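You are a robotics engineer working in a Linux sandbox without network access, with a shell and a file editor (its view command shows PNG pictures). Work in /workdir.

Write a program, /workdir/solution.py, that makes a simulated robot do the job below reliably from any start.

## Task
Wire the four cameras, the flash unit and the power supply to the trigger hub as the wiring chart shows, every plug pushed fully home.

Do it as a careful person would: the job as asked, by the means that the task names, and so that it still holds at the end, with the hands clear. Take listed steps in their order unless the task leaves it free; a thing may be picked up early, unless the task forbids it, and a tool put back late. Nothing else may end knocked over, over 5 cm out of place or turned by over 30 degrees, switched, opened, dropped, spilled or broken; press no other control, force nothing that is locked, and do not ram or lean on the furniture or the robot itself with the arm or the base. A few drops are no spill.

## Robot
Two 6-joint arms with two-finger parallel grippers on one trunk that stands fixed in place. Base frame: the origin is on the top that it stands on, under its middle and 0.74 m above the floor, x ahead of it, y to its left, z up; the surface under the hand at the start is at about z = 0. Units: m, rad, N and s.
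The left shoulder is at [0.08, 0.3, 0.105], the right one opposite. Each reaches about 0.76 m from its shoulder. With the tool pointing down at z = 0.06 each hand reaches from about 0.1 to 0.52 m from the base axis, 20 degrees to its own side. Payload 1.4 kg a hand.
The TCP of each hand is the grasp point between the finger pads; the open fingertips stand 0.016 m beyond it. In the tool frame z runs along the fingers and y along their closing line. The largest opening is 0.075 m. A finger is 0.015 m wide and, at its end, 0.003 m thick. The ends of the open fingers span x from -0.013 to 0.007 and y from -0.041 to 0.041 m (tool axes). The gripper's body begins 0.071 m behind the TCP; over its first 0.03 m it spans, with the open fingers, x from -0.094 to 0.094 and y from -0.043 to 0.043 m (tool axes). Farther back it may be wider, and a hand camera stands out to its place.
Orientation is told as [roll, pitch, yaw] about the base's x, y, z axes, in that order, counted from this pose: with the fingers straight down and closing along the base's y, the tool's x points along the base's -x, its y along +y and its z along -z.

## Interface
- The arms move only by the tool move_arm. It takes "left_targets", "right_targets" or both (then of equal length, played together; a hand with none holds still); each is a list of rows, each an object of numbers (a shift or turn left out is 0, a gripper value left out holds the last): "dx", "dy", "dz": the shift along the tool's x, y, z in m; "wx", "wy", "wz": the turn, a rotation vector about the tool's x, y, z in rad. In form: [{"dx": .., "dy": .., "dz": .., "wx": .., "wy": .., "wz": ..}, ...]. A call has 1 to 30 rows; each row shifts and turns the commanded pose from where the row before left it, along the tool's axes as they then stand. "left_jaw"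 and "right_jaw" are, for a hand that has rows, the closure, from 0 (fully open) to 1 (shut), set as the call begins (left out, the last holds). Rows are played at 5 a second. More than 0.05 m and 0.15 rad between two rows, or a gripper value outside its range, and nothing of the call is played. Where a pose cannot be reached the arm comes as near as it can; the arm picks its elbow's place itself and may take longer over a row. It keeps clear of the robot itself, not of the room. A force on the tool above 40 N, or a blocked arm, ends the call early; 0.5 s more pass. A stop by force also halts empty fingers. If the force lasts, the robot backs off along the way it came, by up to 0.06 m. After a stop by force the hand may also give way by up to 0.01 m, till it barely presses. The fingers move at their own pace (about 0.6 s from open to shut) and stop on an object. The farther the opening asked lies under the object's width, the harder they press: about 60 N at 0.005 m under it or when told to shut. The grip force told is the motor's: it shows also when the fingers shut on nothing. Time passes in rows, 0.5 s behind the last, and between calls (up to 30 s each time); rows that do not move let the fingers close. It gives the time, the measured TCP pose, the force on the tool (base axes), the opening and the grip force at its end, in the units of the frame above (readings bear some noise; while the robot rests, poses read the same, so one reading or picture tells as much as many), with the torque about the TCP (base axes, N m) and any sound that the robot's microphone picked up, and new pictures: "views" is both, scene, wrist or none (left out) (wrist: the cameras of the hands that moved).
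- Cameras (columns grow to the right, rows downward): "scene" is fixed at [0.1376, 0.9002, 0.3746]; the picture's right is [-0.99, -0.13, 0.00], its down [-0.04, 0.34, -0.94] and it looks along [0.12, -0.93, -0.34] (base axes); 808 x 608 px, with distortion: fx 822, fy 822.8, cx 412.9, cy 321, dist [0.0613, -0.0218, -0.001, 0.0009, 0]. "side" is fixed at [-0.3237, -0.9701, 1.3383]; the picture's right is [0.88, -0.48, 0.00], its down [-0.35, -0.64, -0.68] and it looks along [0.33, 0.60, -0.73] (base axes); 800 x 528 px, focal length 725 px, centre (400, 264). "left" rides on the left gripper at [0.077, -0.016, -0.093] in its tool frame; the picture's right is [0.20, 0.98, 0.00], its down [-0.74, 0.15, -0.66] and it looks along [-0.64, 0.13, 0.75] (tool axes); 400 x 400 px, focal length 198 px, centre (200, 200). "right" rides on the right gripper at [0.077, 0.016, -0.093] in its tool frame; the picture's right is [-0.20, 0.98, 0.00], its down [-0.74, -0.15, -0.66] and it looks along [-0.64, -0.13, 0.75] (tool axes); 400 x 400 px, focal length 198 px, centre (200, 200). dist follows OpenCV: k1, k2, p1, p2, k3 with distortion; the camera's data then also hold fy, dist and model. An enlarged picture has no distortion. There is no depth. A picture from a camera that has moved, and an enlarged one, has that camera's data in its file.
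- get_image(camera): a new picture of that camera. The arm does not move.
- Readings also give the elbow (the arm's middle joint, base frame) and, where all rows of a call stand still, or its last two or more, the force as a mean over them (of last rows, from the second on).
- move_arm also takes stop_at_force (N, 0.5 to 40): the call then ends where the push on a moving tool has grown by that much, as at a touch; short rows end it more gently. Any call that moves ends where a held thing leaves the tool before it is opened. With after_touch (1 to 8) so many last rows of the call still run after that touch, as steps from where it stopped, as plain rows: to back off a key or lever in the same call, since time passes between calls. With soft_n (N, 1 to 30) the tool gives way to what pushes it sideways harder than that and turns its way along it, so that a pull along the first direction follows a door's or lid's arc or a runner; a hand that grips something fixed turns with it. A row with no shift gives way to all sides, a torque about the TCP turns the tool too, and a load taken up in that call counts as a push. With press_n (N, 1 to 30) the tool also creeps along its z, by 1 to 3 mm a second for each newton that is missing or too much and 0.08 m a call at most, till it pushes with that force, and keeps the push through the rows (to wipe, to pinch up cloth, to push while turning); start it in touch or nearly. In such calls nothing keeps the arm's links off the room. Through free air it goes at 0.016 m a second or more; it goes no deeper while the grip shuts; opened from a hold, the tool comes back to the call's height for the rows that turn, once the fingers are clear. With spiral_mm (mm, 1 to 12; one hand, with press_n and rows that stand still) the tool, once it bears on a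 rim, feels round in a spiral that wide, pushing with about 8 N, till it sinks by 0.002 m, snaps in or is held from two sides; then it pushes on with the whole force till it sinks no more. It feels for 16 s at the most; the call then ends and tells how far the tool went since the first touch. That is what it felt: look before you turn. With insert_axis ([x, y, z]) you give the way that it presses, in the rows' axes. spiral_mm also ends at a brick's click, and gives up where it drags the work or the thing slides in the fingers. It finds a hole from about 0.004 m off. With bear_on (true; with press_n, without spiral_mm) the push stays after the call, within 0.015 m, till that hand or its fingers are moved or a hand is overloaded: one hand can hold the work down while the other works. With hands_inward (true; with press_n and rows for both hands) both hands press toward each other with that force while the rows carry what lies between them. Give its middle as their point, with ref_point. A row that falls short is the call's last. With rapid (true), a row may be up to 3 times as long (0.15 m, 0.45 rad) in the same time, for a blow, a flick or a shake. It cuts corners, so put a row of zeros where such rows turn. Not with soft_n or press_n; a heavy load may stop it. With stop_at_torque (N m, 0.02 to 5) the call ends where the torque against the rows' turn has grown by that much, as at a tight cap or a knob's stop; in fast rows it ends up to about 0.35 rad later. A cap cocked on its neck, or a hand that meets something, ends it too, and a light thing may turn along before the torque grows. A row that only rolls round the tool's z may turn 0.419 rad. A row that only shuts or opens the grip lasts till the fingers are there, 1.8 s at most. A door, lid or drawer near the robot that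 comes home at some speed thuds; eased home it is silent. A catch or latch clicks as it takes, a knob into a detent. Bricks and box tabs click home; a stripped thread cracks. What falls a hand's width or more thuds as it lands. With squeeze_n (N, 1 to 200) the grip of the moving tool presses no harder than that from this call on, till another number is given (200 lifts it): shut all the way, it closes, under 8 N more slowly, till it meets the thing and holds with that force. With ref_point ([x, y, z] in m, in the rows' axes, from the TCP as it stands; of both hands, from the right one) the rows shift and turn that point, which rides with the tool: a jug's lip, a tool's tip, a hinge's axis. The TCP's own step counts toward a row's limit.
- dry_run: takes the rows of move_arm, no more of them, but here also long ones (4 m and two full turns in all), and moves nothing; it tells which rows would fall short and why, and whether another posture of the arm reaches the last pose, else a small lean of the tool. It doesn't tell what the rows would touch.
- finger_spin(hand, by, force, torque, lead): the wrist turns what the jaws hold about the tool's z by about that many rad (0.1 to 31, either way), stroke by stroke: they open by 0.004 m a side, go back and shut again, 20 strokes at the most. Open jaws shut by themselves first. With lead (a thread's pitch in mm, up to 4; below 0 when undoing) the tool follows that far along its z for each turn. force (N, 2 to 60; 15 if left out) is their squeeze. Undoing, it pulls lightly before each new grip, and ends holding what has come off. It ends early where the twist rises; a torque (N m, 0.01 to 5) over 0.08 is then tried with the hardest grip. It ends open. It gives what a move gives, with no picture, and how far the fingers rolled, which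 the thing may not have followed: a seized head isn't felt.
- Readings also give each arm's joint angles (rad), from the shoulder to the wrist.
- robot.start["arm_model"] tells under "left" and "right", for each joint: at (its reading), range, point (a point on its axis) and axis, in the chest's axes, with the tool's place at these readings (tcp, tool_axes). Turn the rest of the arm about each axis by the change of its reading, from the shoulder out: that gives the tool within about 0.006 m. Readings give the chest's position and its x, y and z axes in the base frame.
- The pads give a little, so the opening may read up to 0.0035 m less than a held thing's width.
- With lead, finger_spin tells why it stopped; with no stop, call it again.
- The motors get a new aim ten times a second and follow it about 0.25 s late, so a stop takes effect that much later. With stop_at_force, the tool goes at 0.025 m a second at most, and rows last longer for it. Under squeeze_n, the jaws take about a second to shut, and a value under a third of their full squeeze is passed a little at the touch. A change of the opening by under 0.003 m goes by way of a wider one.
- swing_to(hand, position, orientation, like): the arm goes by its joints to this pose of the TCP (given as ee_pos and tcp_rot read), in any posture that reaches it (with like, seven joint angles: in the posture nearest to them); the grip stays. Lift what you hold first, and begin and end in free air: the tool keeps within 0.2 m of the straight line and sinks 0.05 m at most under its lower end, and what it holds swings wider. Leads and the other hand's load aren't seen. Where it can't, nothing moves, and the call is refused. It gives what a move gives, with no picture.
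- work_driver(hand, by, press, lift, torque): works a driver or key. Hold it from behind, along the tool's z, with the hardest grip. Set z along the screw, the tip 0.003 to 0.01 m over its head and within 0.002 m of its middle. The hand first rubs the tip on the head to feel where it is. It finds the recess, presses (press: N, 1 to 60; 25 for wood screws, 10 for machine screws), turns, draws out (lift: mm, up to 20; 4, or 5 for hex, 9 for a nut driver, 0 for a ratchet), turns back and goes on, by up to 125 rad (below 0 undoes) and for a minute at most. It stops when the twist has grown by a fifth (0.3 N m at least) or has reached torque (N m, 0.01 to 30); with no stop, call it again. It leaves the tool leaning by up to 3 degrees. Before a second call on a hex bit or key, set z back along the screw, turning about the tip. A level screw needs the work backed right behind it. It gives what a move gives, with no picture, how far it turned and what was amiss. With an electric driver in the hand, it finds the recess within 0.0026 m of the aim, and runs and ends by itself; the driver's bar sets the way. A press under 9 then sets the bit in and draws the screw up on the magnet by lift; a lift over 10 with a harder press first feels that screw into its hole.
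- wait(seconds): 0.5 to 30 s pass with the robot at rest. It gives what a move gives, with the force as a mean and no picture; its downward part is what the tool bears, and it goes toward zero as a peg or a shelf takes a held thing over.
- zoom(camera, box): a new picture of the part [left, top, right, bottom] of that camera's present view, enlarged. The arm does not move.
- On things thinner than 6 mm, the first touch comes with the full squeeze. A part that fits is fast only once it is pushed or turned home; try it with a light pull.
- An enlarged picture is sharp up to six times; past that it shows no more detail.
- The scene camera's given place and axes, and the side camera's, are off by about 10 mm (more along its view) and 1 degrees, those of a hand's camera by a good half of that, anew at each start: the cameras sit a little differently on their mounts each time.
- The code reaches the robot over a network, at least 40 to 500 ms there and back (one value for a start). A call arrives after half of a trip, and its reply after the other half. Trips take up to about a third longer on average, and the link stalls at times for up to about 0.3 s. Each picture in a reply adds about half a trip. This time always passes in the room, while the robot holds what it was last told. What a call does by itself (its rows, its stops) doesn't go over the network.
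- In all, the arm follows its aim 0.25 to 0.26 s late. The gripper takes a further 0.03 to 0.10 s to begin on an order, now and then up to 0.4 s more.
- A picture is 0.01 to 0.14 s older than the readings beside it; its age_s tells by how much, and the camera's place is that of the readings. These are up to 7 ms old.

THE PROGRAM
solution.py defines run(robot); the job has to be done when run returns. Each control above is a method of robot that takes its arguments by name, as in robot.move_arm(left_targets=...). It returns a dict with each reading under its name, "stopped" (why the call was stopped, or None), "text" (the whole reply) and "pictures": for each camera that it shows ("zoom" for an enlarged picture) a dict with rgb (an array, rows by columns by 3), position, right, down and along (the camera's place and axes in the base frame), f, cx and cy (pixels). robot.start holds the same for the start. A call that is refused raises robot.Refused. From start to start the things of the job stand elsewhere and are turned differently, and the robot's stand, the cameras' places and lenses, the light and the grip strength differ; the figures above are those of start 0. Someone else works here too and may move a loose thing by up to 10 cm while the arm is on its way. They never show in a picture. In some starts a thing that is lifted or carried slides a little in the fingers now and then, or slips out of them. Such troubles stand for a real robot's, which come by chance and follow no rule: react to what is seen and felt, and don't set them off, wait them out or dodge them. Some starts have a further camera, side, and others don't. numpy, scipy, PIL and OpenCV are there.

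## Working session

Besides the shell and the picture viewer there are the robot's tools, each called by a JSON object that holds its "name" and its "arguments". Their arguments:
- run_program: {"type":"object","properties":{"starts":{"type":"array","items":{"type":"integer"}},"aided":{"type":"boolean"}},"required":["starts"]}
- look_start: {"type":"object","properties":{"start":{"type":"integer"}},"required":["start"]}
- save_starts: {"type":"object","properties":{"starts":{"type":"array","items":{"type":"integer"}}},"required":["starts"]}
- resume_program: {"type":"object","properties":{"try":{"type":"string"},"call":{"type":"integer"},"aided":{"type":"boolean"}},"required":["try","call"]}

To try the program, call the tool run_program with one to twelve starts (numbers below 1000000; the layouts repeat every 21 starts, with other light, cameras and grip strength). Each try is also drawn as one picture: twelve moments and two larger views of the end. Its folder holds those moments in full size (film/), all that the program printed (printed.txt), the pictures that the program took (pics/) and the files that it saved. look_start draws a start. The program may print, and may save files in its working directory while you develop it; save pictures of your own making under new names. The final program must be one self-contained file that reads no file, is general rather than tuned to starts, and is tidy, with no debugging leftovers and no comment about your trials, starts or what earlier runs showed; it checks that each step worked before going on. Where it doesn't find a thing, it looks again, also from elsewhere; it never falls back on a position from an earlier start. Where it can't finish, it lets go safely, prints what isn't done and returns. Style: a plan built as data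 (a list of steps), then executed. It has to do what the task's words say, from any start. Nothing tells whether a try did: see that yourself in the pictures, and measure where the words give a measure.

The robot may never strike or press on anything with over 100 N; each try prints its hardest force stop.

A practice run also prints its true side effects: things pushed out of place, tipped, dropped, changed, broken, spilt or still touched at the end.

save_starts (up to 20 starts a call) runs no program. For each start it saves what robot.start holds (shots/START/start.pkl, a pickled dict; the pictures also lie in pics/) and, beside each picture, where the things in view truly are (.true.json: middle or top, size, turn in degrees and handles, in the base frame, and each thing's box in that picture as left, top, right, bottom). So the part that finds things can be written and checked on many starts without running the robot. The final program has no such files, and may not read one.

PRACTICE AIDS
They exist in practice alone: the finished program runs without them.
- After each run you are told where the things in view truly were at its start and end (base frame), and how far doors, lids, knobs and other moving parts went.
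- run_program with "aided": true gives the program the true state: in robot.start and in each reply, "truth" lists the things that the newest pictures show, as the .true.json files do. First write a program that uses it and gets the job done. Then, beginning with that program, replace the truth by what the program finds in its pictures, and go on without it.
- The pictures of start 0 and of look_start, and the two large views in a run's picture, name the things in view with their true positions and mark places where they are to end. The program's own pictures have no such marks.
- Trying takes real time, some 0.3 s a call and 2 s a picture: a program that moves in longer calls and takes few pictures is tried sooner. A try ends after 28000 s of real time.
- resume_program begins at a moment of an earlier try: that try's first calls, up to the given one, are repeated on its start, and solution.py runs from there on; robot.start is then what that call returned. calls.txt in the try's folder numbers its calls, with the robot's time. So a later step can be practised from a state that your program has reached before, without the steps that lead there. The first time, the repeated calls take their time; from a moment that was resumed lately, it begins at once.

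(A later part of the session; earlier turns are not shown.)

```bash
cd /workdir && wc -l src/*.py && cat src/g_work.py
```

```text
  215 src/a_geometry.py
  145 src/b_hand.py
  156 src/c_calib.py
  179 src/d_row.py
  148 src/e_table.py
   97 src/f_plug.py
  282 src/g_work.py
  416 src/h_job.py
 1638 total
# ---------------------------------------------------------------- handling a plug

TRAVEL_HEIGHT, CARRY_HEIGHT, AISLE = 0.11, 0.085, -0.05
HOVER = 0.07 * UP  # from a grasp to where the hand looks at the plug
FINGER_ROOM = 12 * MM  # by how much the fingers open wider than a plug
LIGHT_PUSH = 4
FLEX = 0.28 * MM  # what the arm yields for each newton of push, unseen by its readings
SEARCH = [(0, 0), (0, 0), (0, -1.5), (0, 1.5), (1.5, 0), (-1.5, 0), (0, 0), (1.6, 1.6), (-1.6, -1.6),
          (-1.6, 1.6), (1.6, -1.6), (0, 3), (0, -3), (3, 0), (-3, 0)]  # mm left and up
FIXTURES = [((0, ROW_ENDS[0], -1), (0.09, ROW_ENDS[1], 0.085)),
            ((-0.002, ROW_ENDS[0], -1), (0.09, FLASH.y + 0.035, 0.13)),
            ((CHART_DEPTH - 0.03, -0.26, -1), (0.3, 0.26, 0.4))]


@dataclass(frozen=True)
class Grasp:
    """A way to hold a plug. The fingers lean forward, which keeps them off the devices."""
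    pitch: float
    back: float  # how far behind the body's front the fingers' near corners take hold
    yaw: float = 0.0

    def tool(self, kind):
        """The tool's frame in the plug's."""
        corner = (-self.back, 0, -kind.height / 2 + 1.2 * MM)
        return tool_pose(corner, (0, self.pitch, self.yaw)) @ frame(-FINGERTIP)


PLUGGING_GRASPS = [Grasp(-0.5, 0.026), Grasp(-0.6, 0.026), Grasp(-0.44, 0.026)]
MOVING_GRASPS = [Grasp(-0.5, 0.026), Grasp(-0.25, 0.022), Grasp(0, 0.02), Grasp(0, 0.008, np.pi),
                 Grasp(-0.4, 0.003, np.pi), Grasp(-0.5, 0.05), Grasp(-0.5, 0.062), Grasp(-0.25, 0.062)]


def clearance(tool, opening, filled):
    """How far the gripper stays from the devices and the plugs that are in."""
    sections = finger_sections(opening)
    fingers = np.linspace(sections[:, :-1], sections[:, 1:], 8).reshape(-1, 3)
    body = list(itertools.product(np.linspace(-0.094, 0.094, 9), np.linspace(-0.043, 0.043, 5), [-0.071]))
    points = apply(tool, np.r_[fingers, body])
    boxes = FIXTURES + [(s.place - (0.045, 0.009, 0.007), s.place + (0, 0.009, 0.007)) for s in filled]
    return min(np.maximum(low - points, points - high).max(axis=1).min() for low, high in boxes)


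def room_to_take(kind, pose, filled, grasp=PLUGGING_GRASPS[0]):
    return clearance(pose @ grasp.tool(kind), kind.width + FINGER_ROOM, filled)


def above(pose, height):
    return shifted(pose, max(height - pose[2, 3], 0) * UP)


def path(start, goal, height):
    """Poses that lead up, along in front of the devices, and down to the goal."""
    ends = above(start, height), above(goal, height)
    aisle = [shifted(end, min(AISLE - end[0, 3], 0) * AHEAD) for end in ends]
    return [ends[0], *aisle, ends[1], goal]


@dataclass
class Seat:
    """How a plug and the hand stood when the plug had been pushed home."""
    worker: object
    tool: np.ndarray
    plug: np.ndarray
    fit: float = 0.0


class Worker:
    """A hand that takes plugs from the table and pushes them home."""

    def __init__(self, hand):
        self.hand = hand
        self.kind = None
        self.held = None  # the held plug's frame in the tool's
        self.depth = 0.0  # the x at which this hand has felt the devices' faces

    def look(self, pose, half=42):
        """An enlarged picture of a plug's surroundings."""
        return mask_fingers(self.hand.close_up(apply(pose, -BODY / 2 * AHEAD), half), self.hand.opening)

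    def hover(self, kind, tool):
        """Go, ready to close on a plug, to above this pose."""
        self.kind = kind
        self.hand.settle(*path(self.hand.pose, shifted(tool, HOVER), TRAVEL_HEIGHT), opening=kind.width + FINGER_ROOM)

    # ------------------------------------------------------------ taking

    def find(self, plug, grasp):
        """Look from close above for a loose plug. Gives its pose, or None."""
        self.hover(plug.kind, level(plug.pose) @ grasp.tool(plug.kind))
        return find_plug(self.look(plug.pose, 45), plug)

    def take(self, pose, grasp):
        """Close the fingers on the plug below the hand."""
        hand, tool = self.hand, grasp.tool(self.kind)

        def resting(pose):
            """The level pose that is as high as the plug where the fingers hold it."""
            rise = np.clip(-0.02 * pose[2, 0], self.kind.height / 2 - 0.0015 - pose[2, 3], 0.005)
            return shifted(level(pose), rise * UP)

        for _ in range(3):
            hand.settle(resting(pose) @ tool, step=0.02)
            view = self.look(pose)
            seen, fit = fit_plug([view], self.kind, pose, (0.002, 0.002, 0.0015, 0.1, 0.04, 0.06))
            pose = seen if fit > 0.3 else pose
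            off = (inverse(resting(pose)) @ hand.pose @ inverse(tool))[:3, 3]
            say('   down', off * 1000, 'z', round(pose[2, 3] * 1000, 1), round(fit, 2), hand.force); keep('down', view, self.kind, seen)  #DBG
            if np.linalg.norm(off) < 0.0025:
                break
        self.held = inverse(tool) @ frame(-off * (1, 0, 1))
        hand.grip(0)
        say('   closed', round(hand.opening * 1000, 1), hand.force)  #DBG
        if hand.opening > self.kind.width + 0.5 * MM:
            self.take_higher()
        if not 0.002 < hand.opening < self.kind.width + 0.5 * MM:
            raise Trouble("the fingers did not get hold of the plug alone")

    def take_higher(self):
        """Close the fingers again, over a cable that lies beside the plug."""
        hand = self.hand
        plug = hand.pose @ self.held
        hand.grip(hand.opening + 0.006)
        hand.settle(shifted(hand.pose, 0.005 * UP))
        self.held = inverse(hand.pose) @ plug
        hand.grip(0)
        say('   closed higher', round(hand.opening * 1000, 1), hand.force)  #DBG

    def holds(self, width):
        return abs(self.hand.opening - width + 1.2 * MM) < 1.3 * MM

    def measure_held(self, view=None):
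        """Find out how the plug sits in the fingers."""
        if not self.holds(self.kind.width):
            raise Trouble("the fingers do not hold the plug by its sides")
        view = view or self.look(self.hand.pose @ self.held)
        slides = [(0, 0, 0), (0.005, 0, 0), (-0.005, 0, 0), (0, 0.004, -0.2), (0, -0.004, 0.2)]
        fits = [fit_plug([view], self.kind, view.tool @ self.held @ nudge([x, 0, z, 0, tilt, 0]),
                         (0.002, 0.0004, 0.002, 0.015, 0.05, 0.01)) for x, z, tilt in slides]
        pose, fit = max(fits, key=lambda option: option[1] + 0.1 * (option is fits[0]))
        say('   held', show(inverse(view.tool @ self.held) @ pose), [round(f[1], 2) for f in fits]); keep('held', view, self.kind, pose)  #DBG
        self.held = inverse(view.tool) @ pose

    def carry(self, pose):
        """Bring the held plug to a pose."""
        self.hand.move(*path(self.hand.pose, pose @ inverse(self.held), CARRY_HEIGHT), step=0.025)

    def shift(self, pose):
        """Bring the held plug to a pose near by, just above the table."""
        goal = shifted(pose, 0.002 * UP) @ inverse(self.held)
        self.hand.move(shifted(self.hand.pose, 0.012 * UP), shifted(goal, 0.012 * UP), goal, step=0.012)

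    def lay_flat(self, first_side, filled):
        """Tip a plug that stands on its narrow side so far that it falls flat when it is let go."""
        plug = self.hand.pose @ self.held
        for side in (first_side, -first_side):
            goals = [shifted(plug, height * UP) @ frame(rotation=turn(roll * side * AHEAD)) @ inverse(self.held)
                     for height, roll in ((0.025, 0), (0.025, 0.8), (0.012, 0.8))]
            if clearance(goals[-1], 0.03, filled) > 0.002 and self.hand.can_reach(goals):
                self.hand.move(*goals, step=0.012)
                return True
        return False

    def let_go(self):
        """Open the fingers a little and draw them back."""
        hand, self.held = self.hand, None
        hand.grip(min(hand.opening + FINGER_ROOM, 0.035))
        hand.move(shifted(hand.pose, -0.03 * hand.pose[:3, 2]), step=0.02)

    # ------------------------------------------------------------ plugging in

    def tool_at(self, tip):
        """The tool's pose at which the held plug points straight at the row with its tip there."""
        return frame(tip - self.kind.tip * AHEAD) @ inverse(self.held)

    @property
    def tip(self):
        return apply(self.hand.pose @ self.held, self.kind.tip * AHEAD)

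    def check_hold(self, socket, view=None):
        self.measure_held(view)
        if clearance(frame(socket.place) @ inverse(self.held), self.hand.opening, ()) < 0.0005:
            raise Trouble("the plug sits too deep in the fingers")

    def sight(self, socket):
        """Look at a socket over the held plug. Gives the eye's place and the ray, 1 long in x."""
        hand, place = self.hand, socket.place + self.depth * AHEAD
        eye = (inverse(self.held) @ hand.chain.mount)[:3, 3] - self.kind.tip * AHEAD
        over = np.array([-0.010 - self.kind.tip, 0, 0.015]) - eye
        hand.settle(self.tool_at(place - eye - over * (0.012 - eye[0]) / over[0]), step=0.02, laden=True)
        view = self.look(hand.pose @ self.held @ frame(0.01 * AHEAD), 36)
        self.check_hold(socket, view)
        pitch = 0.1 * MM
        steps = np.arange(-140, 141) * pitch
        points = grid(socket.place, np.outer(steps, UP), np.outer(steps, LEFT))
        likeness, shown = socket_likeness(view, points, socket.kind, pitch)
        best = peak(likeness * np.exp(-np.sum((points - socket.place) ** 2, axis=2) / 0.009 ** 2))
        say('   socket', (points[best] - socket.place) * 1000, round(float(likeness[best]), 2), round(float(shown[best]), 2)); keep('socket', view, socket, points[best])  #DBG
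        ray = (points[best] if likeness[best] > 0.3 else socket.place) - view.eye
        return view.eye, ray / ray[0]

    def line_up(self, tip):
        for _ in range(3):
            self.hand.settle(self.tool_at(tip), step=0.005, laden=True)
            say('   line up', (self.tip - tip) * 1000)  #DBG
            if np.linalg.norm((self.tip - tip)[1:]) < 1.0 * MM:
                break

    def press(self, aim, force):
        """Give the plug a short push, from an aim at which it just touches. Tells how deep its tip then is."""
        newton = self.hand.lean(AHEAD, apply(self.held, self.kind.tip * AHEAD))
        rise = np.linspace(LIGHT_PUSH, force, int((force - LIGHT_PUSH) / 3) + 2)
        self.hand.play([aim + push * newton for push in (*rise, *rise[::-1])])
        say('     F', force, self.tip * 1000, self.hand.force, self.hand.snapped)  #DBG
        return self.tip[0] - LIGHT_PUSH * FLEX

    def push(self, place):
        """Push the plug at this place of the face. Tells whether it snapped home."""
        hand, point = self.hand, apply(self.held, self.kind.tip * AHEAD)
        self.line_up(place - 0.005 * AHEAD)
        newton = hand.lean(AHEAD, point)
        way = hand.plan([self.tool_at(place + 0.0015 * AHEAD)], step=0.0013)
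        hand.snapped = False
        hand.play(hand.shiver(way + [way[-1] + push * newton for push in np.linspace(0.5, 2.5, 5)], point))
        say('   touch', (self.tip - place) * 1000, hand.force, hand.snapped)  #DBG
        touched = self.press(way[-1], LIGHT_PUSH + 1)
        if self.press(way[-1], 13) < touched + 1.2 * MM and not hand.snapped:
            self.depth = touched
        else:
            for force in (18, 22, 26):
                if not hand.snapped:
                    self.press(way[-1], force)
        if hand.snapped:
            return True
        for pull in (0, 4, 8):
            hand.ramp(way[0] - pull * newton)
            if self.tip[0] < self.depth - 0.001:
                break
        return False

    def plug_in(self, socket):
        """Carry the held plug to its socket and push it home."""
        self.check_hold(socket)
        self.carry(frame(socket.place - (self.kind.tip + 0.03) * AHEAD))
        self.check_hold(socket)
        for number, (left, up) in enumerate(SEARCH):
            if number % 3 == 0:
                eye, ray = self.sight(socket)
            say('  try', number, left, up, 'depth', round(self.depth * 1000, 1))  #DBG
            if self.push(eye + ray * (self.depth - eye[0]) + (0, left * MM, up * MM)):
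                self.hand.ramp(self.hand.angles)
                say('  HOME', socket.name, 'after', number + 1)  #DBG
                return Seat(self, self.hand.pose, self.hand.pose @ self.held)
        raise Trouble(f"the plug did not go into {socket.name}")

    # ------------------------------------------------------------ checking

    def see_seat(self, kind, seat):
        """The pose of a plug in its socket, and how well that fits."""
        self.hover(kind, seat.tool)
        view, loose = self.look(seat.plug, 30), 0.0003 if seat.fit else 0.002
        pose, fit = fit_plug([view], kind, seat.plug, (0.002, 0.002, loose, 0.03, 0.05, 0.06))
        say('   seat', seat.plug[:3, 3] * 1000, show(inverse(seat.plug) @ pose), round(seat.fit, 2), round(fit, 2)); keep('seat', view, kind, pose)  #DBG
        return pose, fit

    def press_again(self, seat, out):
        """Push home a plug below the hand that has come out by so much. Tells whether it was still there."""
        hand = self.hand
        hand.settle(shifted(seat.tool, -out * AHEAD), step=0.02)
        self.held, hand.snapped = inverse(seat.tool) @ seat.plug, False
        hand.grip(0)
        if not self.holds(self.kind.width):
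            return False
        aim = hand.angles_at(seat.tool)
        for force in (12, 19):
            self.press(aim, force)
        hand.ramp(hand.angles)
        say('   PRESSED again', (hand.pose[:3, 3] - seat.tool[:3, 3]) * 1000, hand.snapped)  #DBG
        if hand.pose[0, 3] < seat.tool[0, 3] - 0.002:
            raise Trouble("the plug did not go home again")
        return True
```

```bash
cd /workdir && cat src/h_job.py
```

```text
# ---------------------------------------------------------------- the job

# Poses of the left hand in the base frame; the right hand's are their mirror images.
ROW_LOOKS = [((0.33, 0.34, 0.13), (0, -0.25, -0.35)), ((0.31, 0.26, 0.09), (0, -0.45, 0.25)),
             ((0.30, 0.20, 0.20), (0, -0.40, -0.45)), ((0.33, 0.14, 0.09), (0.2, -0.45, 0)),
             ((0.30, 0.06, 0.13), (-0.2, -0.3, 0.5)), ((0.32, 0.0, 0.09), (0, -0.45, -0.5))]
TABLE_LOOKS = [((0.28, 0.03, 0.13), (0, 0, -1.4)), ((0.28, 0.15, 0.15), (0, 0, -1.4)),
               ((0.28, 0.28, 0.15), (0, 0, -1.4)), ((0.28, 0.41, 0.15), (0, 0, -1.3))]
PARKED = ((0.30, 0.38, 0.15), (0, 0, -0.3))
OTHER_LOOKS = [(0, 0, 0), (0.04, 0.04, -0.01), (-0.02, -0.04, -0.02), (0.03, 0.09, 0)]  # shifts for looking again
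FINGER_BOX = (100, 80, 300, 280)
TABLE_AREA = ((-0.34, -0.62), (0.09, 0.62))
TOO_NEAR = 0.021  # a plug that is taken from nearer a plugged cable than this may hook it


def station(hand, look, shift=0):
    """The true pose of a hand that is sent to a look."""
    position, angles = look
    mirror = np.array([1, hand.side, 1])
    pose = tool_pose((np.array(position) + shift) * mirror, np.array(angles) * mirror * hand.side)
    return hand.chain.true_pose(hand.chain.solve(pose, hand.chain.home))


class Wire:
    """A connection that the chart asks for. Seen from above, its cable will hang as half an ellipse."""

    def __init__(self, name, *sockets):
        self.name, self.kind = name, sockets[0].kind
        self.sockets = sorted(sockets, key=lambda socket: -socket.y)
        self.middle = np.array([-BODY - RELIEF, (sockets[0].y + sockets[1].y) / 2])
        half = abs(sockets[0].y - sockets[1].y) / 2
        self.axes = np.array([np.sqrt(2 * (CABLE_LENGTH / np.pi) ** 2 - half ** 2), half])
        turns = np.linspace(0, np.pi, 70)
        self.course = self.middle + self.axes * np.c_[-np.sin(turns), np.cos(turns)]

    def distance(self, pose):
        """How near the cable comes to a plug on the table."""
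        plug = apply(pose, np.outer(np.linspace(-0.045, 0.005, 8), AHEAD))[:, None, :2]
        return np.linalg.norm(plug - self.course, axis=2).min()

    def outwardness(self, pose):
        """Under 1 for a plug inside the cable's loop, and over 1 outside it."""
        return np.linalg.norm((apply(pose, -0.02 * AHEAD)[:2] - self.middle) / self.axes)

    def blocks(self, plug):
        """Whether the plugged lead is in the way of taking this plug."""
        room = room_to_take(plug.kind, plug.pose, self.sockets)
        return self.distance(plug.pose) < TOO_NEAR or room < min(0.003, room_to_take(plug.kind, plug.pose, ()))

    def hindrance(self, pose):
        return np.exp(-(self.distance(pose) / 0.03) ** 2) + 0.15 * (self.outwardness(pose) < 1)


def pairings(items):
    """Every way to split an even number of items into pairs."""
    if not items:
        yield []
    for k in range(1, len(items)):
        for rest in pairings(items[1:k] + items[k + 1:]):
            yield [(items[0], items[k]), *rest]


def apart(pose, other):
    """How far a plug's middle moves from one pose to the other, with something added for its turn."""
    middles = apply(pose, -BODY / 2 * AHEAD), apply(other, -BODY / 2 * AHEAD)
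    return np.linalg.norm(middles[0] - middles[1]) + 0.02 * abs(wrap(heading(pose) - heading(other)))


class Job:
    """The steps of the job. Each tells whether it is done or has to be run again."""

    def __init__(self, robot):
        self.hands = [Hand(robot, name) for name in ("left", "right")]
        self.workers = [Worker(hand) for hand in self.hands]
        self.gripper = {}  # for each hand, a full view in which its open gripper is marked
        self.wires = []
        self.filled = {}  # the seat of the plug in each socket that has one
        self.table, self.table_changed = None, True
        self.leads = []  # for each lead its loose plugs, from left to right
        self.doubted = []  # plugs that were not there at a closer look

    @property
    def hanging(self):
        return [wire for wire in self.wires if all(socket in self.filled for socket in wire.sockets)]

    # ------------------------------------------------------------ looking

    def park(self, hand):
        hand.move(above(hand.pose, TRAVEL_HEIGHT), station(hand, PARKED), opening=FULL_OPENING)

    def survey(self, attempt):
        """Calibrate the hands, find the sockets and read the chart."""
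        views, close, tips, table = [], [], {}, []
        for hand in self.hands:
            full, zoomed = [], []
            hand.chain.world = np.eye(4)
            hand.move(station(hand, ((0.33, 0.3, 0.14), (0, 0, 0))), opening=FULL_OPENING)
            for look in ROW_LOOKS + TABLE_LOOKS:
                hand.settle(station(hand, look, OTHER_LOOKS[attempt]))
                full.append(hand.view())
                zoomed.append(hand.view(FINGER_BOX))
            self.park(hand)
            full[0].free = (~ndimage.binary_dilation(gripper_silhouette(full), iterations=3)).astype(np.float32)
            self.gripper[hand] = full[0]
            tips[hand.chain] = fingertip_rays(zoomed)
            close += zoomed[:len(ROW_LOOKS)]
            table += full[len(ROW_LOOKS):]
            views += [mask_gripper(view, full[0]) for view in full + zoomed[:len(ROW_LOOKS)]]
        keep('survey', views, list(tips.values()))  #DBG
        find_row(Calibration(views, tips), close)
        for view in self.gripper.values():
            mask_fingers(view, FULL_OPENING)
        sockets = camera_sockets(views)
        self.wires = [Wire("the power supply", SUPPLY, HUB_POWER), Wire("the flash unit", FLASH, HUB_FLASH)]
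        self.wires += [Wire(f"the {colour} camera", sockets[colour], port)
                       for colour, port in zip(chart_order(views), HUB_PORTS)]
        self.read_table(table)
        self.wires = list(self.best_order(self.wires))
        return True

    def scan(self, attempt):
        """Look the table over again, unless nothing has changed since the last time."""
        if not self.table_changed:
            return
        views = []
        for hand in self.hands:
            for look in reversed(TABLE_LOOKS):
                goal = station(hand, look, OTHER_LOOKS[attempt // 2 % len(OTHER_LOOKS)])
                hand.move(above(hand.pose, TRAVEL_HEIGHT), goal, opening=FULL_OPENING)
                views.append(mask_gripper(hand.view(), self.gripper[hand]))
            self.park(hand)
        self.read_table(views)

    def read_table(self, views):
        """Find the loose plugs, and which two belong to one lead."""
        self.table, leads = TableMap(views, *TABLE_AREA), []
        hints = [(plug, 1.15) for lead in self.leads for plug in lead] + [(plug, 0.65) for plug in self.doubted]
        for kind in KINDS:
            loose = sum(socket.kind is kind and socket not in self.filled for socket in SOCKETS)
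            plugs = self.table.plugs(kind, hints=[hint for hint in hints if hint[0].kind is kind])[:loose]
            if len(plugs) < loose:
                keep('table', views, self.table, plugs)  #DBG
                self.doubted = self.doubted[1:]
                raise Trouble(f"a {kind.name} plug is not to be seen")
            leads += self.pair_up(plugs)
        self.leads, self.table_changed = leads, False
        keep('table', views, self.table, [p for l in leads for p in l]); say('leads', [[(p.kind.name[0], *np.round(p.middle[:2] * 1000).astype(int).tolist(), round(np.degrees(heading(p.pose))), round(p.score, 2)) for p in l] for l in leads])  #DBG

    def pair_up(self, plugs):
        """Sort plugs of one kind into leads, by their cables and by how they lay before."""
        if len(plugs) <= 2:
            return [sorted(plugs, key=lambda plug: -plug.middle[1])] if plugs else []
        costs = np.array([self.table.follow(plug, plugs) for plug in plugs])
        costs = np.minimum((costs + costs.T) / 2, 25)
        earlier = [lead for lead in self.leads if len(lead) == 2 and lead[0].kind is plugs[0].kind]

        def cost(i, j):
            if j == len(plugs):
                return 0
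            a, b = plugs[i].pose, plugs[j].pose
            if not self.leads:
                beside = inverse(a) @ b
                return costs[i, j] + min(np.hypot(beside[0, 3], abs(beside[1, 3]) - 0.068) / 0.004, 8)
            return costs[i, j] + min([8] + [(min(apart(a, c.pose), 0.03) + min(apart(b, d.pose), 0.03)) / 0.0075
                                            for lead in earlier for c, d in (lead, lead[::-1])])

        options = pairings(list(range(len(plugs) + len(plugs) % 2)))
        options = sorted(options, key=lambda pairs: sum(cost(*pair) for pair in pairs)); say('  pairing', [round(float(sum(cost(*pair) for pair in pairs)), 1) for pairs in options[:3]])  #DBG
        best = min(options, key=lambda pairs: sum(cost(*pair) for pair in pairs))
        return [sorted([plugs[i] for i in pair if i < len(plugs)], key=lambda plug: -plug.middle[1]) for pair in best]

    # ------------------------------------------------------------ choosing

    def best_order(self, wires, fixed=False):
        """The wires with a lead for each, so ordered that few loose plugs get covered by cables."""
        leads = [lead for lead in self.leads if len(lead) == 2]
        covers = np.array([[sum(wire.hindrance(plug.pose) + wire.blocks(plug) for plug in lead) for lead in leads]
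                           for wire in wires])
        drag = np.array([[((wire.middle[1] - (lead[0].middle[1] + lead[1].middle[1]) / 2) / 0.06) ** 2
                          if lead[0].kind is wire.kind else np.inf for lead in leads] for wire in wires])
        numbers = np.arange(len(wires))
        orders = np.array(list(itertools.permutations(numbers)))
        earlier, later = np.triu_indices(len(wires), 1)
        options = []
        for choice in orders[np.isfinite(drag[numbers, orders].sum(axis=1))]:
            costs = covers[orders[:, earlier], choice[orders[:, later]]].sum(axis=1)[:1 if fixed else None]
            options.append((costs.min() + drag[numbers, choice].sum(), orders[costs.argmin()], choice))
        cost, order, choice = min(options, key=lambda option: option[0])
        if not fixed: say('order', round(cost, 2), [(wires[i].name, round(leads[choice[i]][0].middle[1] * 1000)) for i in order])  #DBG
        return {wires[i]: leads[choice[i]] for i in order}

    def lead_for(self, wire):
        """The loose plugs of the lead that is to make this connection."""
        fresh = [other for other in self.wires if not any(socket in self.filled for socket in other.sockets)]
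        if wire in fresh:
            return self.best_order(fresh, fixed=True)[wire]
        return next(lead for lead in self.leads if len(lead) == 1 and lead[0].kind is wire.kind)

    def next_ends(self, wire):
        """The plugs with which a wire can go on, each with its socket, the better one first.

        A plug that is carried past its partner would turn the lead over.
        """
        ends = list(zip(self.lead_for(wire), [socket for socket in wire.sockets if socket not in self.filled]))
        if len(ends) == 1:
            return ends
        options = []
        for side, (plug, socket), (other, _) in zip((1, -1), ends, ends[::-1]):
            outward = side * (socket.y - plug.middle[1])
            awkward = ((room_to_take(plug.kind, plug.pose, self.filled) < 0.002)
                       + 0.5 * (room_to_take(other.kind, other.pose, {socket}) < 0.004))
            options.append((outward, abs(outward - 0.06) + max(-outward, 0) + 0.2 * awkward, (plug, socket)))
        least = min(-0.02, max(option[0] for option in options))
        return [end for outward, _, end in sorted(options, key=lambda option: option[1]) if outward >= least]

    def way(self, kind, pose, goal, grasps, ask=True):
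        """The first hand and grasp with which a plug can be taken at a pose and brought to a goal."""
        middle = apply(inverse(self.hands[0].chain.world), (pose[:3, 3] + goal[:3, 3]) / 2)
        for grasp in grasps:
            start, end = level(pose) @ grasp.tool(kind), goal @ grasp.tool(kind)
            if room_to_take(kind, level(pose), self.filled, grasp) < 0.002 or clearance(end, kind.width, ()) < 0.0044:
                continue
            for worker in sorted(self.workers, key=lambda worker: -worker.hand.side * middle[1]):
                goals = path(worker.hand.pose, start, TRAVEL_HEIGHT) + path(start, end, CARRY_HEIGHT)
                if worker.hand.can_reach(goals) if ask else worker.hand.route(goals, 0.1):
                    return worker, grasp
        return None

    def better_spots(self, plug, socket=None, coming=()):
        """Poses near a plug's from which it would be easy to take, the best first."""
        clutter = ndimage.uniform_filter(sum(self.table.lying.values()), 25)
        over = [wire for wire in self.hanging if wire.distance(plug.pose) < TOO_NEAR]
        spots, now = [], heading(plug.pose)
        for x, y in itertools.product(np.arange(-0.22, -0.055, 0.0125), np.arange(-0.1, 0.11, 0.0125)):
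            middle = np.array([x, np.clip(plug.middle[1], -0.35, 0.35) + y, plug.kind.height / 2])
            shift = middle - plug.middle
            for angle in {0, np.clip(now + 7 * shift @ level(plug.pose)[:3, 1], -0.6, 0.6)}:
                pose = frame(middle, turn(angle * UP)) @ frame(BODY / 2 * AHEAD)
                stretch = sum(max(wire.outwardness(pose) - wire.outwardness(plug.pose), 0) for wire in over)
                cost = (np.linalg.norm(shift) / 0.05 + 3 * self.table.at(clutter, middle[None])[0]
                        + 0.5 * abs(wrap(angle - now)) + 5 * stretch
                        + 4 * sum(wire.hindrance(pose) for wire in (*self.hanging, *coming)))
                if np.linalg.norm(shift) > 0.025:
                    spots.append((cost, pose))
        sockets = [*self.filled, *(socket for wire in coming for socket in wire.sockets)]
        for _, pose in sorted(spots, key=lambda spot: spot[0]):
            short = frame(0.7 * pose[:3, 3] + 0.3 * plug.pose[:3, 3],
                          turn((heading(pose) + np.clip(0.4 * wrap(now - heading(pose)), -0.3, 0.3)) * UP))
            if room_to_take(plug.kind, pose, sockets) > 0.012 and (
                    socket is None or self.way(plug.kind, short, frame(socket.place), PLUGGING_GRASPS[:2], ask=False)):
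                yield pose

    # ------------------------------------------------------------ doing

    def take(self, worker, plug, grasp):
        """Take a loose plug, if a closer look shows it as it seemed to lie."""
        expected, self.table_changed = plug.pose, True
        pose = worker.find(plug, grasp)
        if pose is None:
            self.doubted.append(plug)
            raise Trouble("the plug is no longer where it was seen")
        plug.pose = pose
        if apart(pose, expected) > 0.02 or room_to_take(plug.kind, level(pose), self.filled, grasp) < 0:
            self.table_changed = False
            raise Trouble("the plug lies otherwise than it seemed")
        worker.take(pose, grasp)

    def rearrange(self, attempt, plug, socket=None, coming=()):
        """Move a plug to where it is easier to take."""
        first = attempt // 3 % 3
        grasps = MOVING_GRASPS[first:] + MOVING_GRASPS[:first]
        for goal in itertools.islice(self.better_spots(plug, socket, coming), 0, 24, 4):
            way = self.way(plug.kind, plug.pose, goal, grasps)
            if way:
                worker, grasp = way
                say('RELAY', plug.kind.name, plug.middle * 1000, round(np.degrees(heading(plug.pose))), '->', apply(goal, -BODY / 2 * AHEAD) * 1000, round(np.degrees(heading(goal))), worker.hand.name, grasp.pitch, grasp.back, round(grasp.yaw), [w.name for w in coming])  #DBG
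                self.take(worker, plug, grasp)
                worker.shift(goal)
                return
        self.table_changed = True
        raise Trouble("no hand can take the plug as it lies")

    def put_down(self, worker, plug, socket):
        """Take a held plug back the way it came, and lay it where it is easier to take."""
        if worker.hand.pose[2, 3] > 0.035:
            worker.carry(shifted(level(plug.pose), 0.004 * UP))
        for goal in itertools.islice(self.better_spots(plug, socket), 0, 24, 4):
            if worker.hand.can_reach([goal @ inverse(worker.held)]):
                worker.shift(goal)
                return

    def make_room(self, attempt, wire):
        """Move aside the other leads' plugs over which this wire's cable would come to hang."""
        self.scan(attempt)
        own = self.lead_for(wire)
        covered = [plug for lead in self.leads if lead is not own for plug in lead if wire.blocks(plug)]
        if covered:
            self.rearrange(attempt, covered[attempt % len(covered)], coming=[wire])
        return not covered

    def connect(self, attempt, wire, count):
        """Plug in an end of a wire, after which so many of its two are in."""
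        if sum(socket in self.filled for socket in wire.sockets) >= count:
            return True
        self.scan(attempt)
        ends = self.next_ends(wire)
        plug, socket = ends[attempt // 5 % len(ends)]
        covered = any(other.distance(plug.pose) < TOO_NEAR for other in self.hanging)
        way = self.way(plug.kind, plug.pose, frame(socket.place), PLUGGING_GRASPS)
        if way is None or (covered and attempt % 5 < 2) or attempt % 5 == 4:
            self.rearrange(attempt, plug, socket)
            return False
        worker, grasp = way
        say('PLACE', plug.kind.name, plug.middle * 1000, round(np.degrees(heading(plug.pose))), '->', socket.name, worker.hand.name, grasp.pitch, 'covered' * covered)  #DBG
        self.take(worker, plug, grasp)
        if plug.kind is DATA and worker.holds(DATA.height) and worker.lay_flat((-1) ** attempt, self.filled):
            say('TROUBLE laid flat')  #DBG
            return False
        try:
            seat = self.filled[socket] = worker.plug_in(socket)
        except Trouble:
            if worker.hand.opening > 0.003:
                self.put_down(worker, plug, socket)
            raise
        self.doubted = []
        worker.let_go()
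        seat.plug, seat.fit = worker.see_seat(socket.kind, seat)
        return True

    def inspect(self, attempt):
        """Look at every plug, and push home any that a tug at its cable has shifted."""
        for wire in self.wires:
            if not self.connect(attempt, wire, 1) or not self.connect(attempt, wire, 2):
                return False
        untouched = True
        for worker in self.workers:
            for socket in sorted(self.filled, key=lambda socket: socket.y * worker.hand.side):
                seat = self.filled[socket]
                if seat.worker is not worker:
                    continue
                pose, fit = worker.see_seat(socket.kind, seat)
                ends = np.outer([0, -BODY], AHEAD)
                if np.abs(apply(pose, ends) - apply(seat.plug, ends)).max() < 0.8 * MM and fit > 0.7 * seat.fit > 0:
                    continue
                untouched = False
                if not worker.press_again(seat, np.clip(seat.plug[0, 3] - pose[0, 3], 0, 0.005)):
                    del self.filled[socket]
                    self.table_changed = True
                    raise Trouble(f"the plug has come out of {socket.name}")
                worker.let_go()
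                seat.fit = 0
                seat.plug, seat.fit = worker.see_seat(socket.kind, seat)
            self.park(worker.hand)
        return untouched

    def clear_hands(self):
        """Let go of what is held and take both hands out of the way."""
        for worker in self.workers:
            hand = worker.hand
            for _ in range(3):
                try:
                    if worker.held is not None:
                        worker.let_go()
                    if np.linalg.norm(difference(station(hand, PARKED), hand.pose)[:3]) > 0.03:
                        self.park(hand)
                    break
                except Trouble as trouble:
                    print(trouble)
                    say('TROUBLE clearing', trouble)  #DBG


@dataclass
class Step:
    text: str
    action: object
    arguments: tuple = ()
    attempts: int = 15
    needed: bool = True


def attempt_step(job, step):
    """Run a step till it is done. Tells whether it was."""
    for attempt in range(step.attempts):
        try:
            if step.action(attempt, *step.arguments):
                return True
        except Trouble as trouble:
            print(f"{step.text}: {trouble}")
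            say('TROUBLE', trouble)  #DBG
        finally:
            job.clear_hands()
    return False


def execute(job, plan):
    """Do the steps in turn. Tells whether all that are needed have been done."""
    for number, step in enumerate(plan):
        if not attempt_step(job, step) and step.needed:
            print("Not done:", "; ".join(left.text for left in plan[number:] if left.needed))
            say('NOT DONE', len(job.filled))  #DBG
            return False
    return True


def run(robot):
    job = Job(robot)
    if not execute(job, [Step("find the sockets, the chart and the leads, to wire the hub", job.survey, attempts=3)]):
        return
    plan = []
    for wire in job.wires:
        plan += [Step(f"make room for the lead of {wire.name}", job.make_room, (wire,), attempts=5, needed=False),
                 Step(f"plug in one end of the lead of {wire.name}", job.connect, (wire, 1)),
                 Step(f"plug in the other end of the lead of {wire.name}", job.connect, (wire, 2))]
    plan.append(Step("make sure that every plug is still home", job.inspect, attempts=8))
    if execute(job, plan):
        print("All six leads are plugged in.")
```

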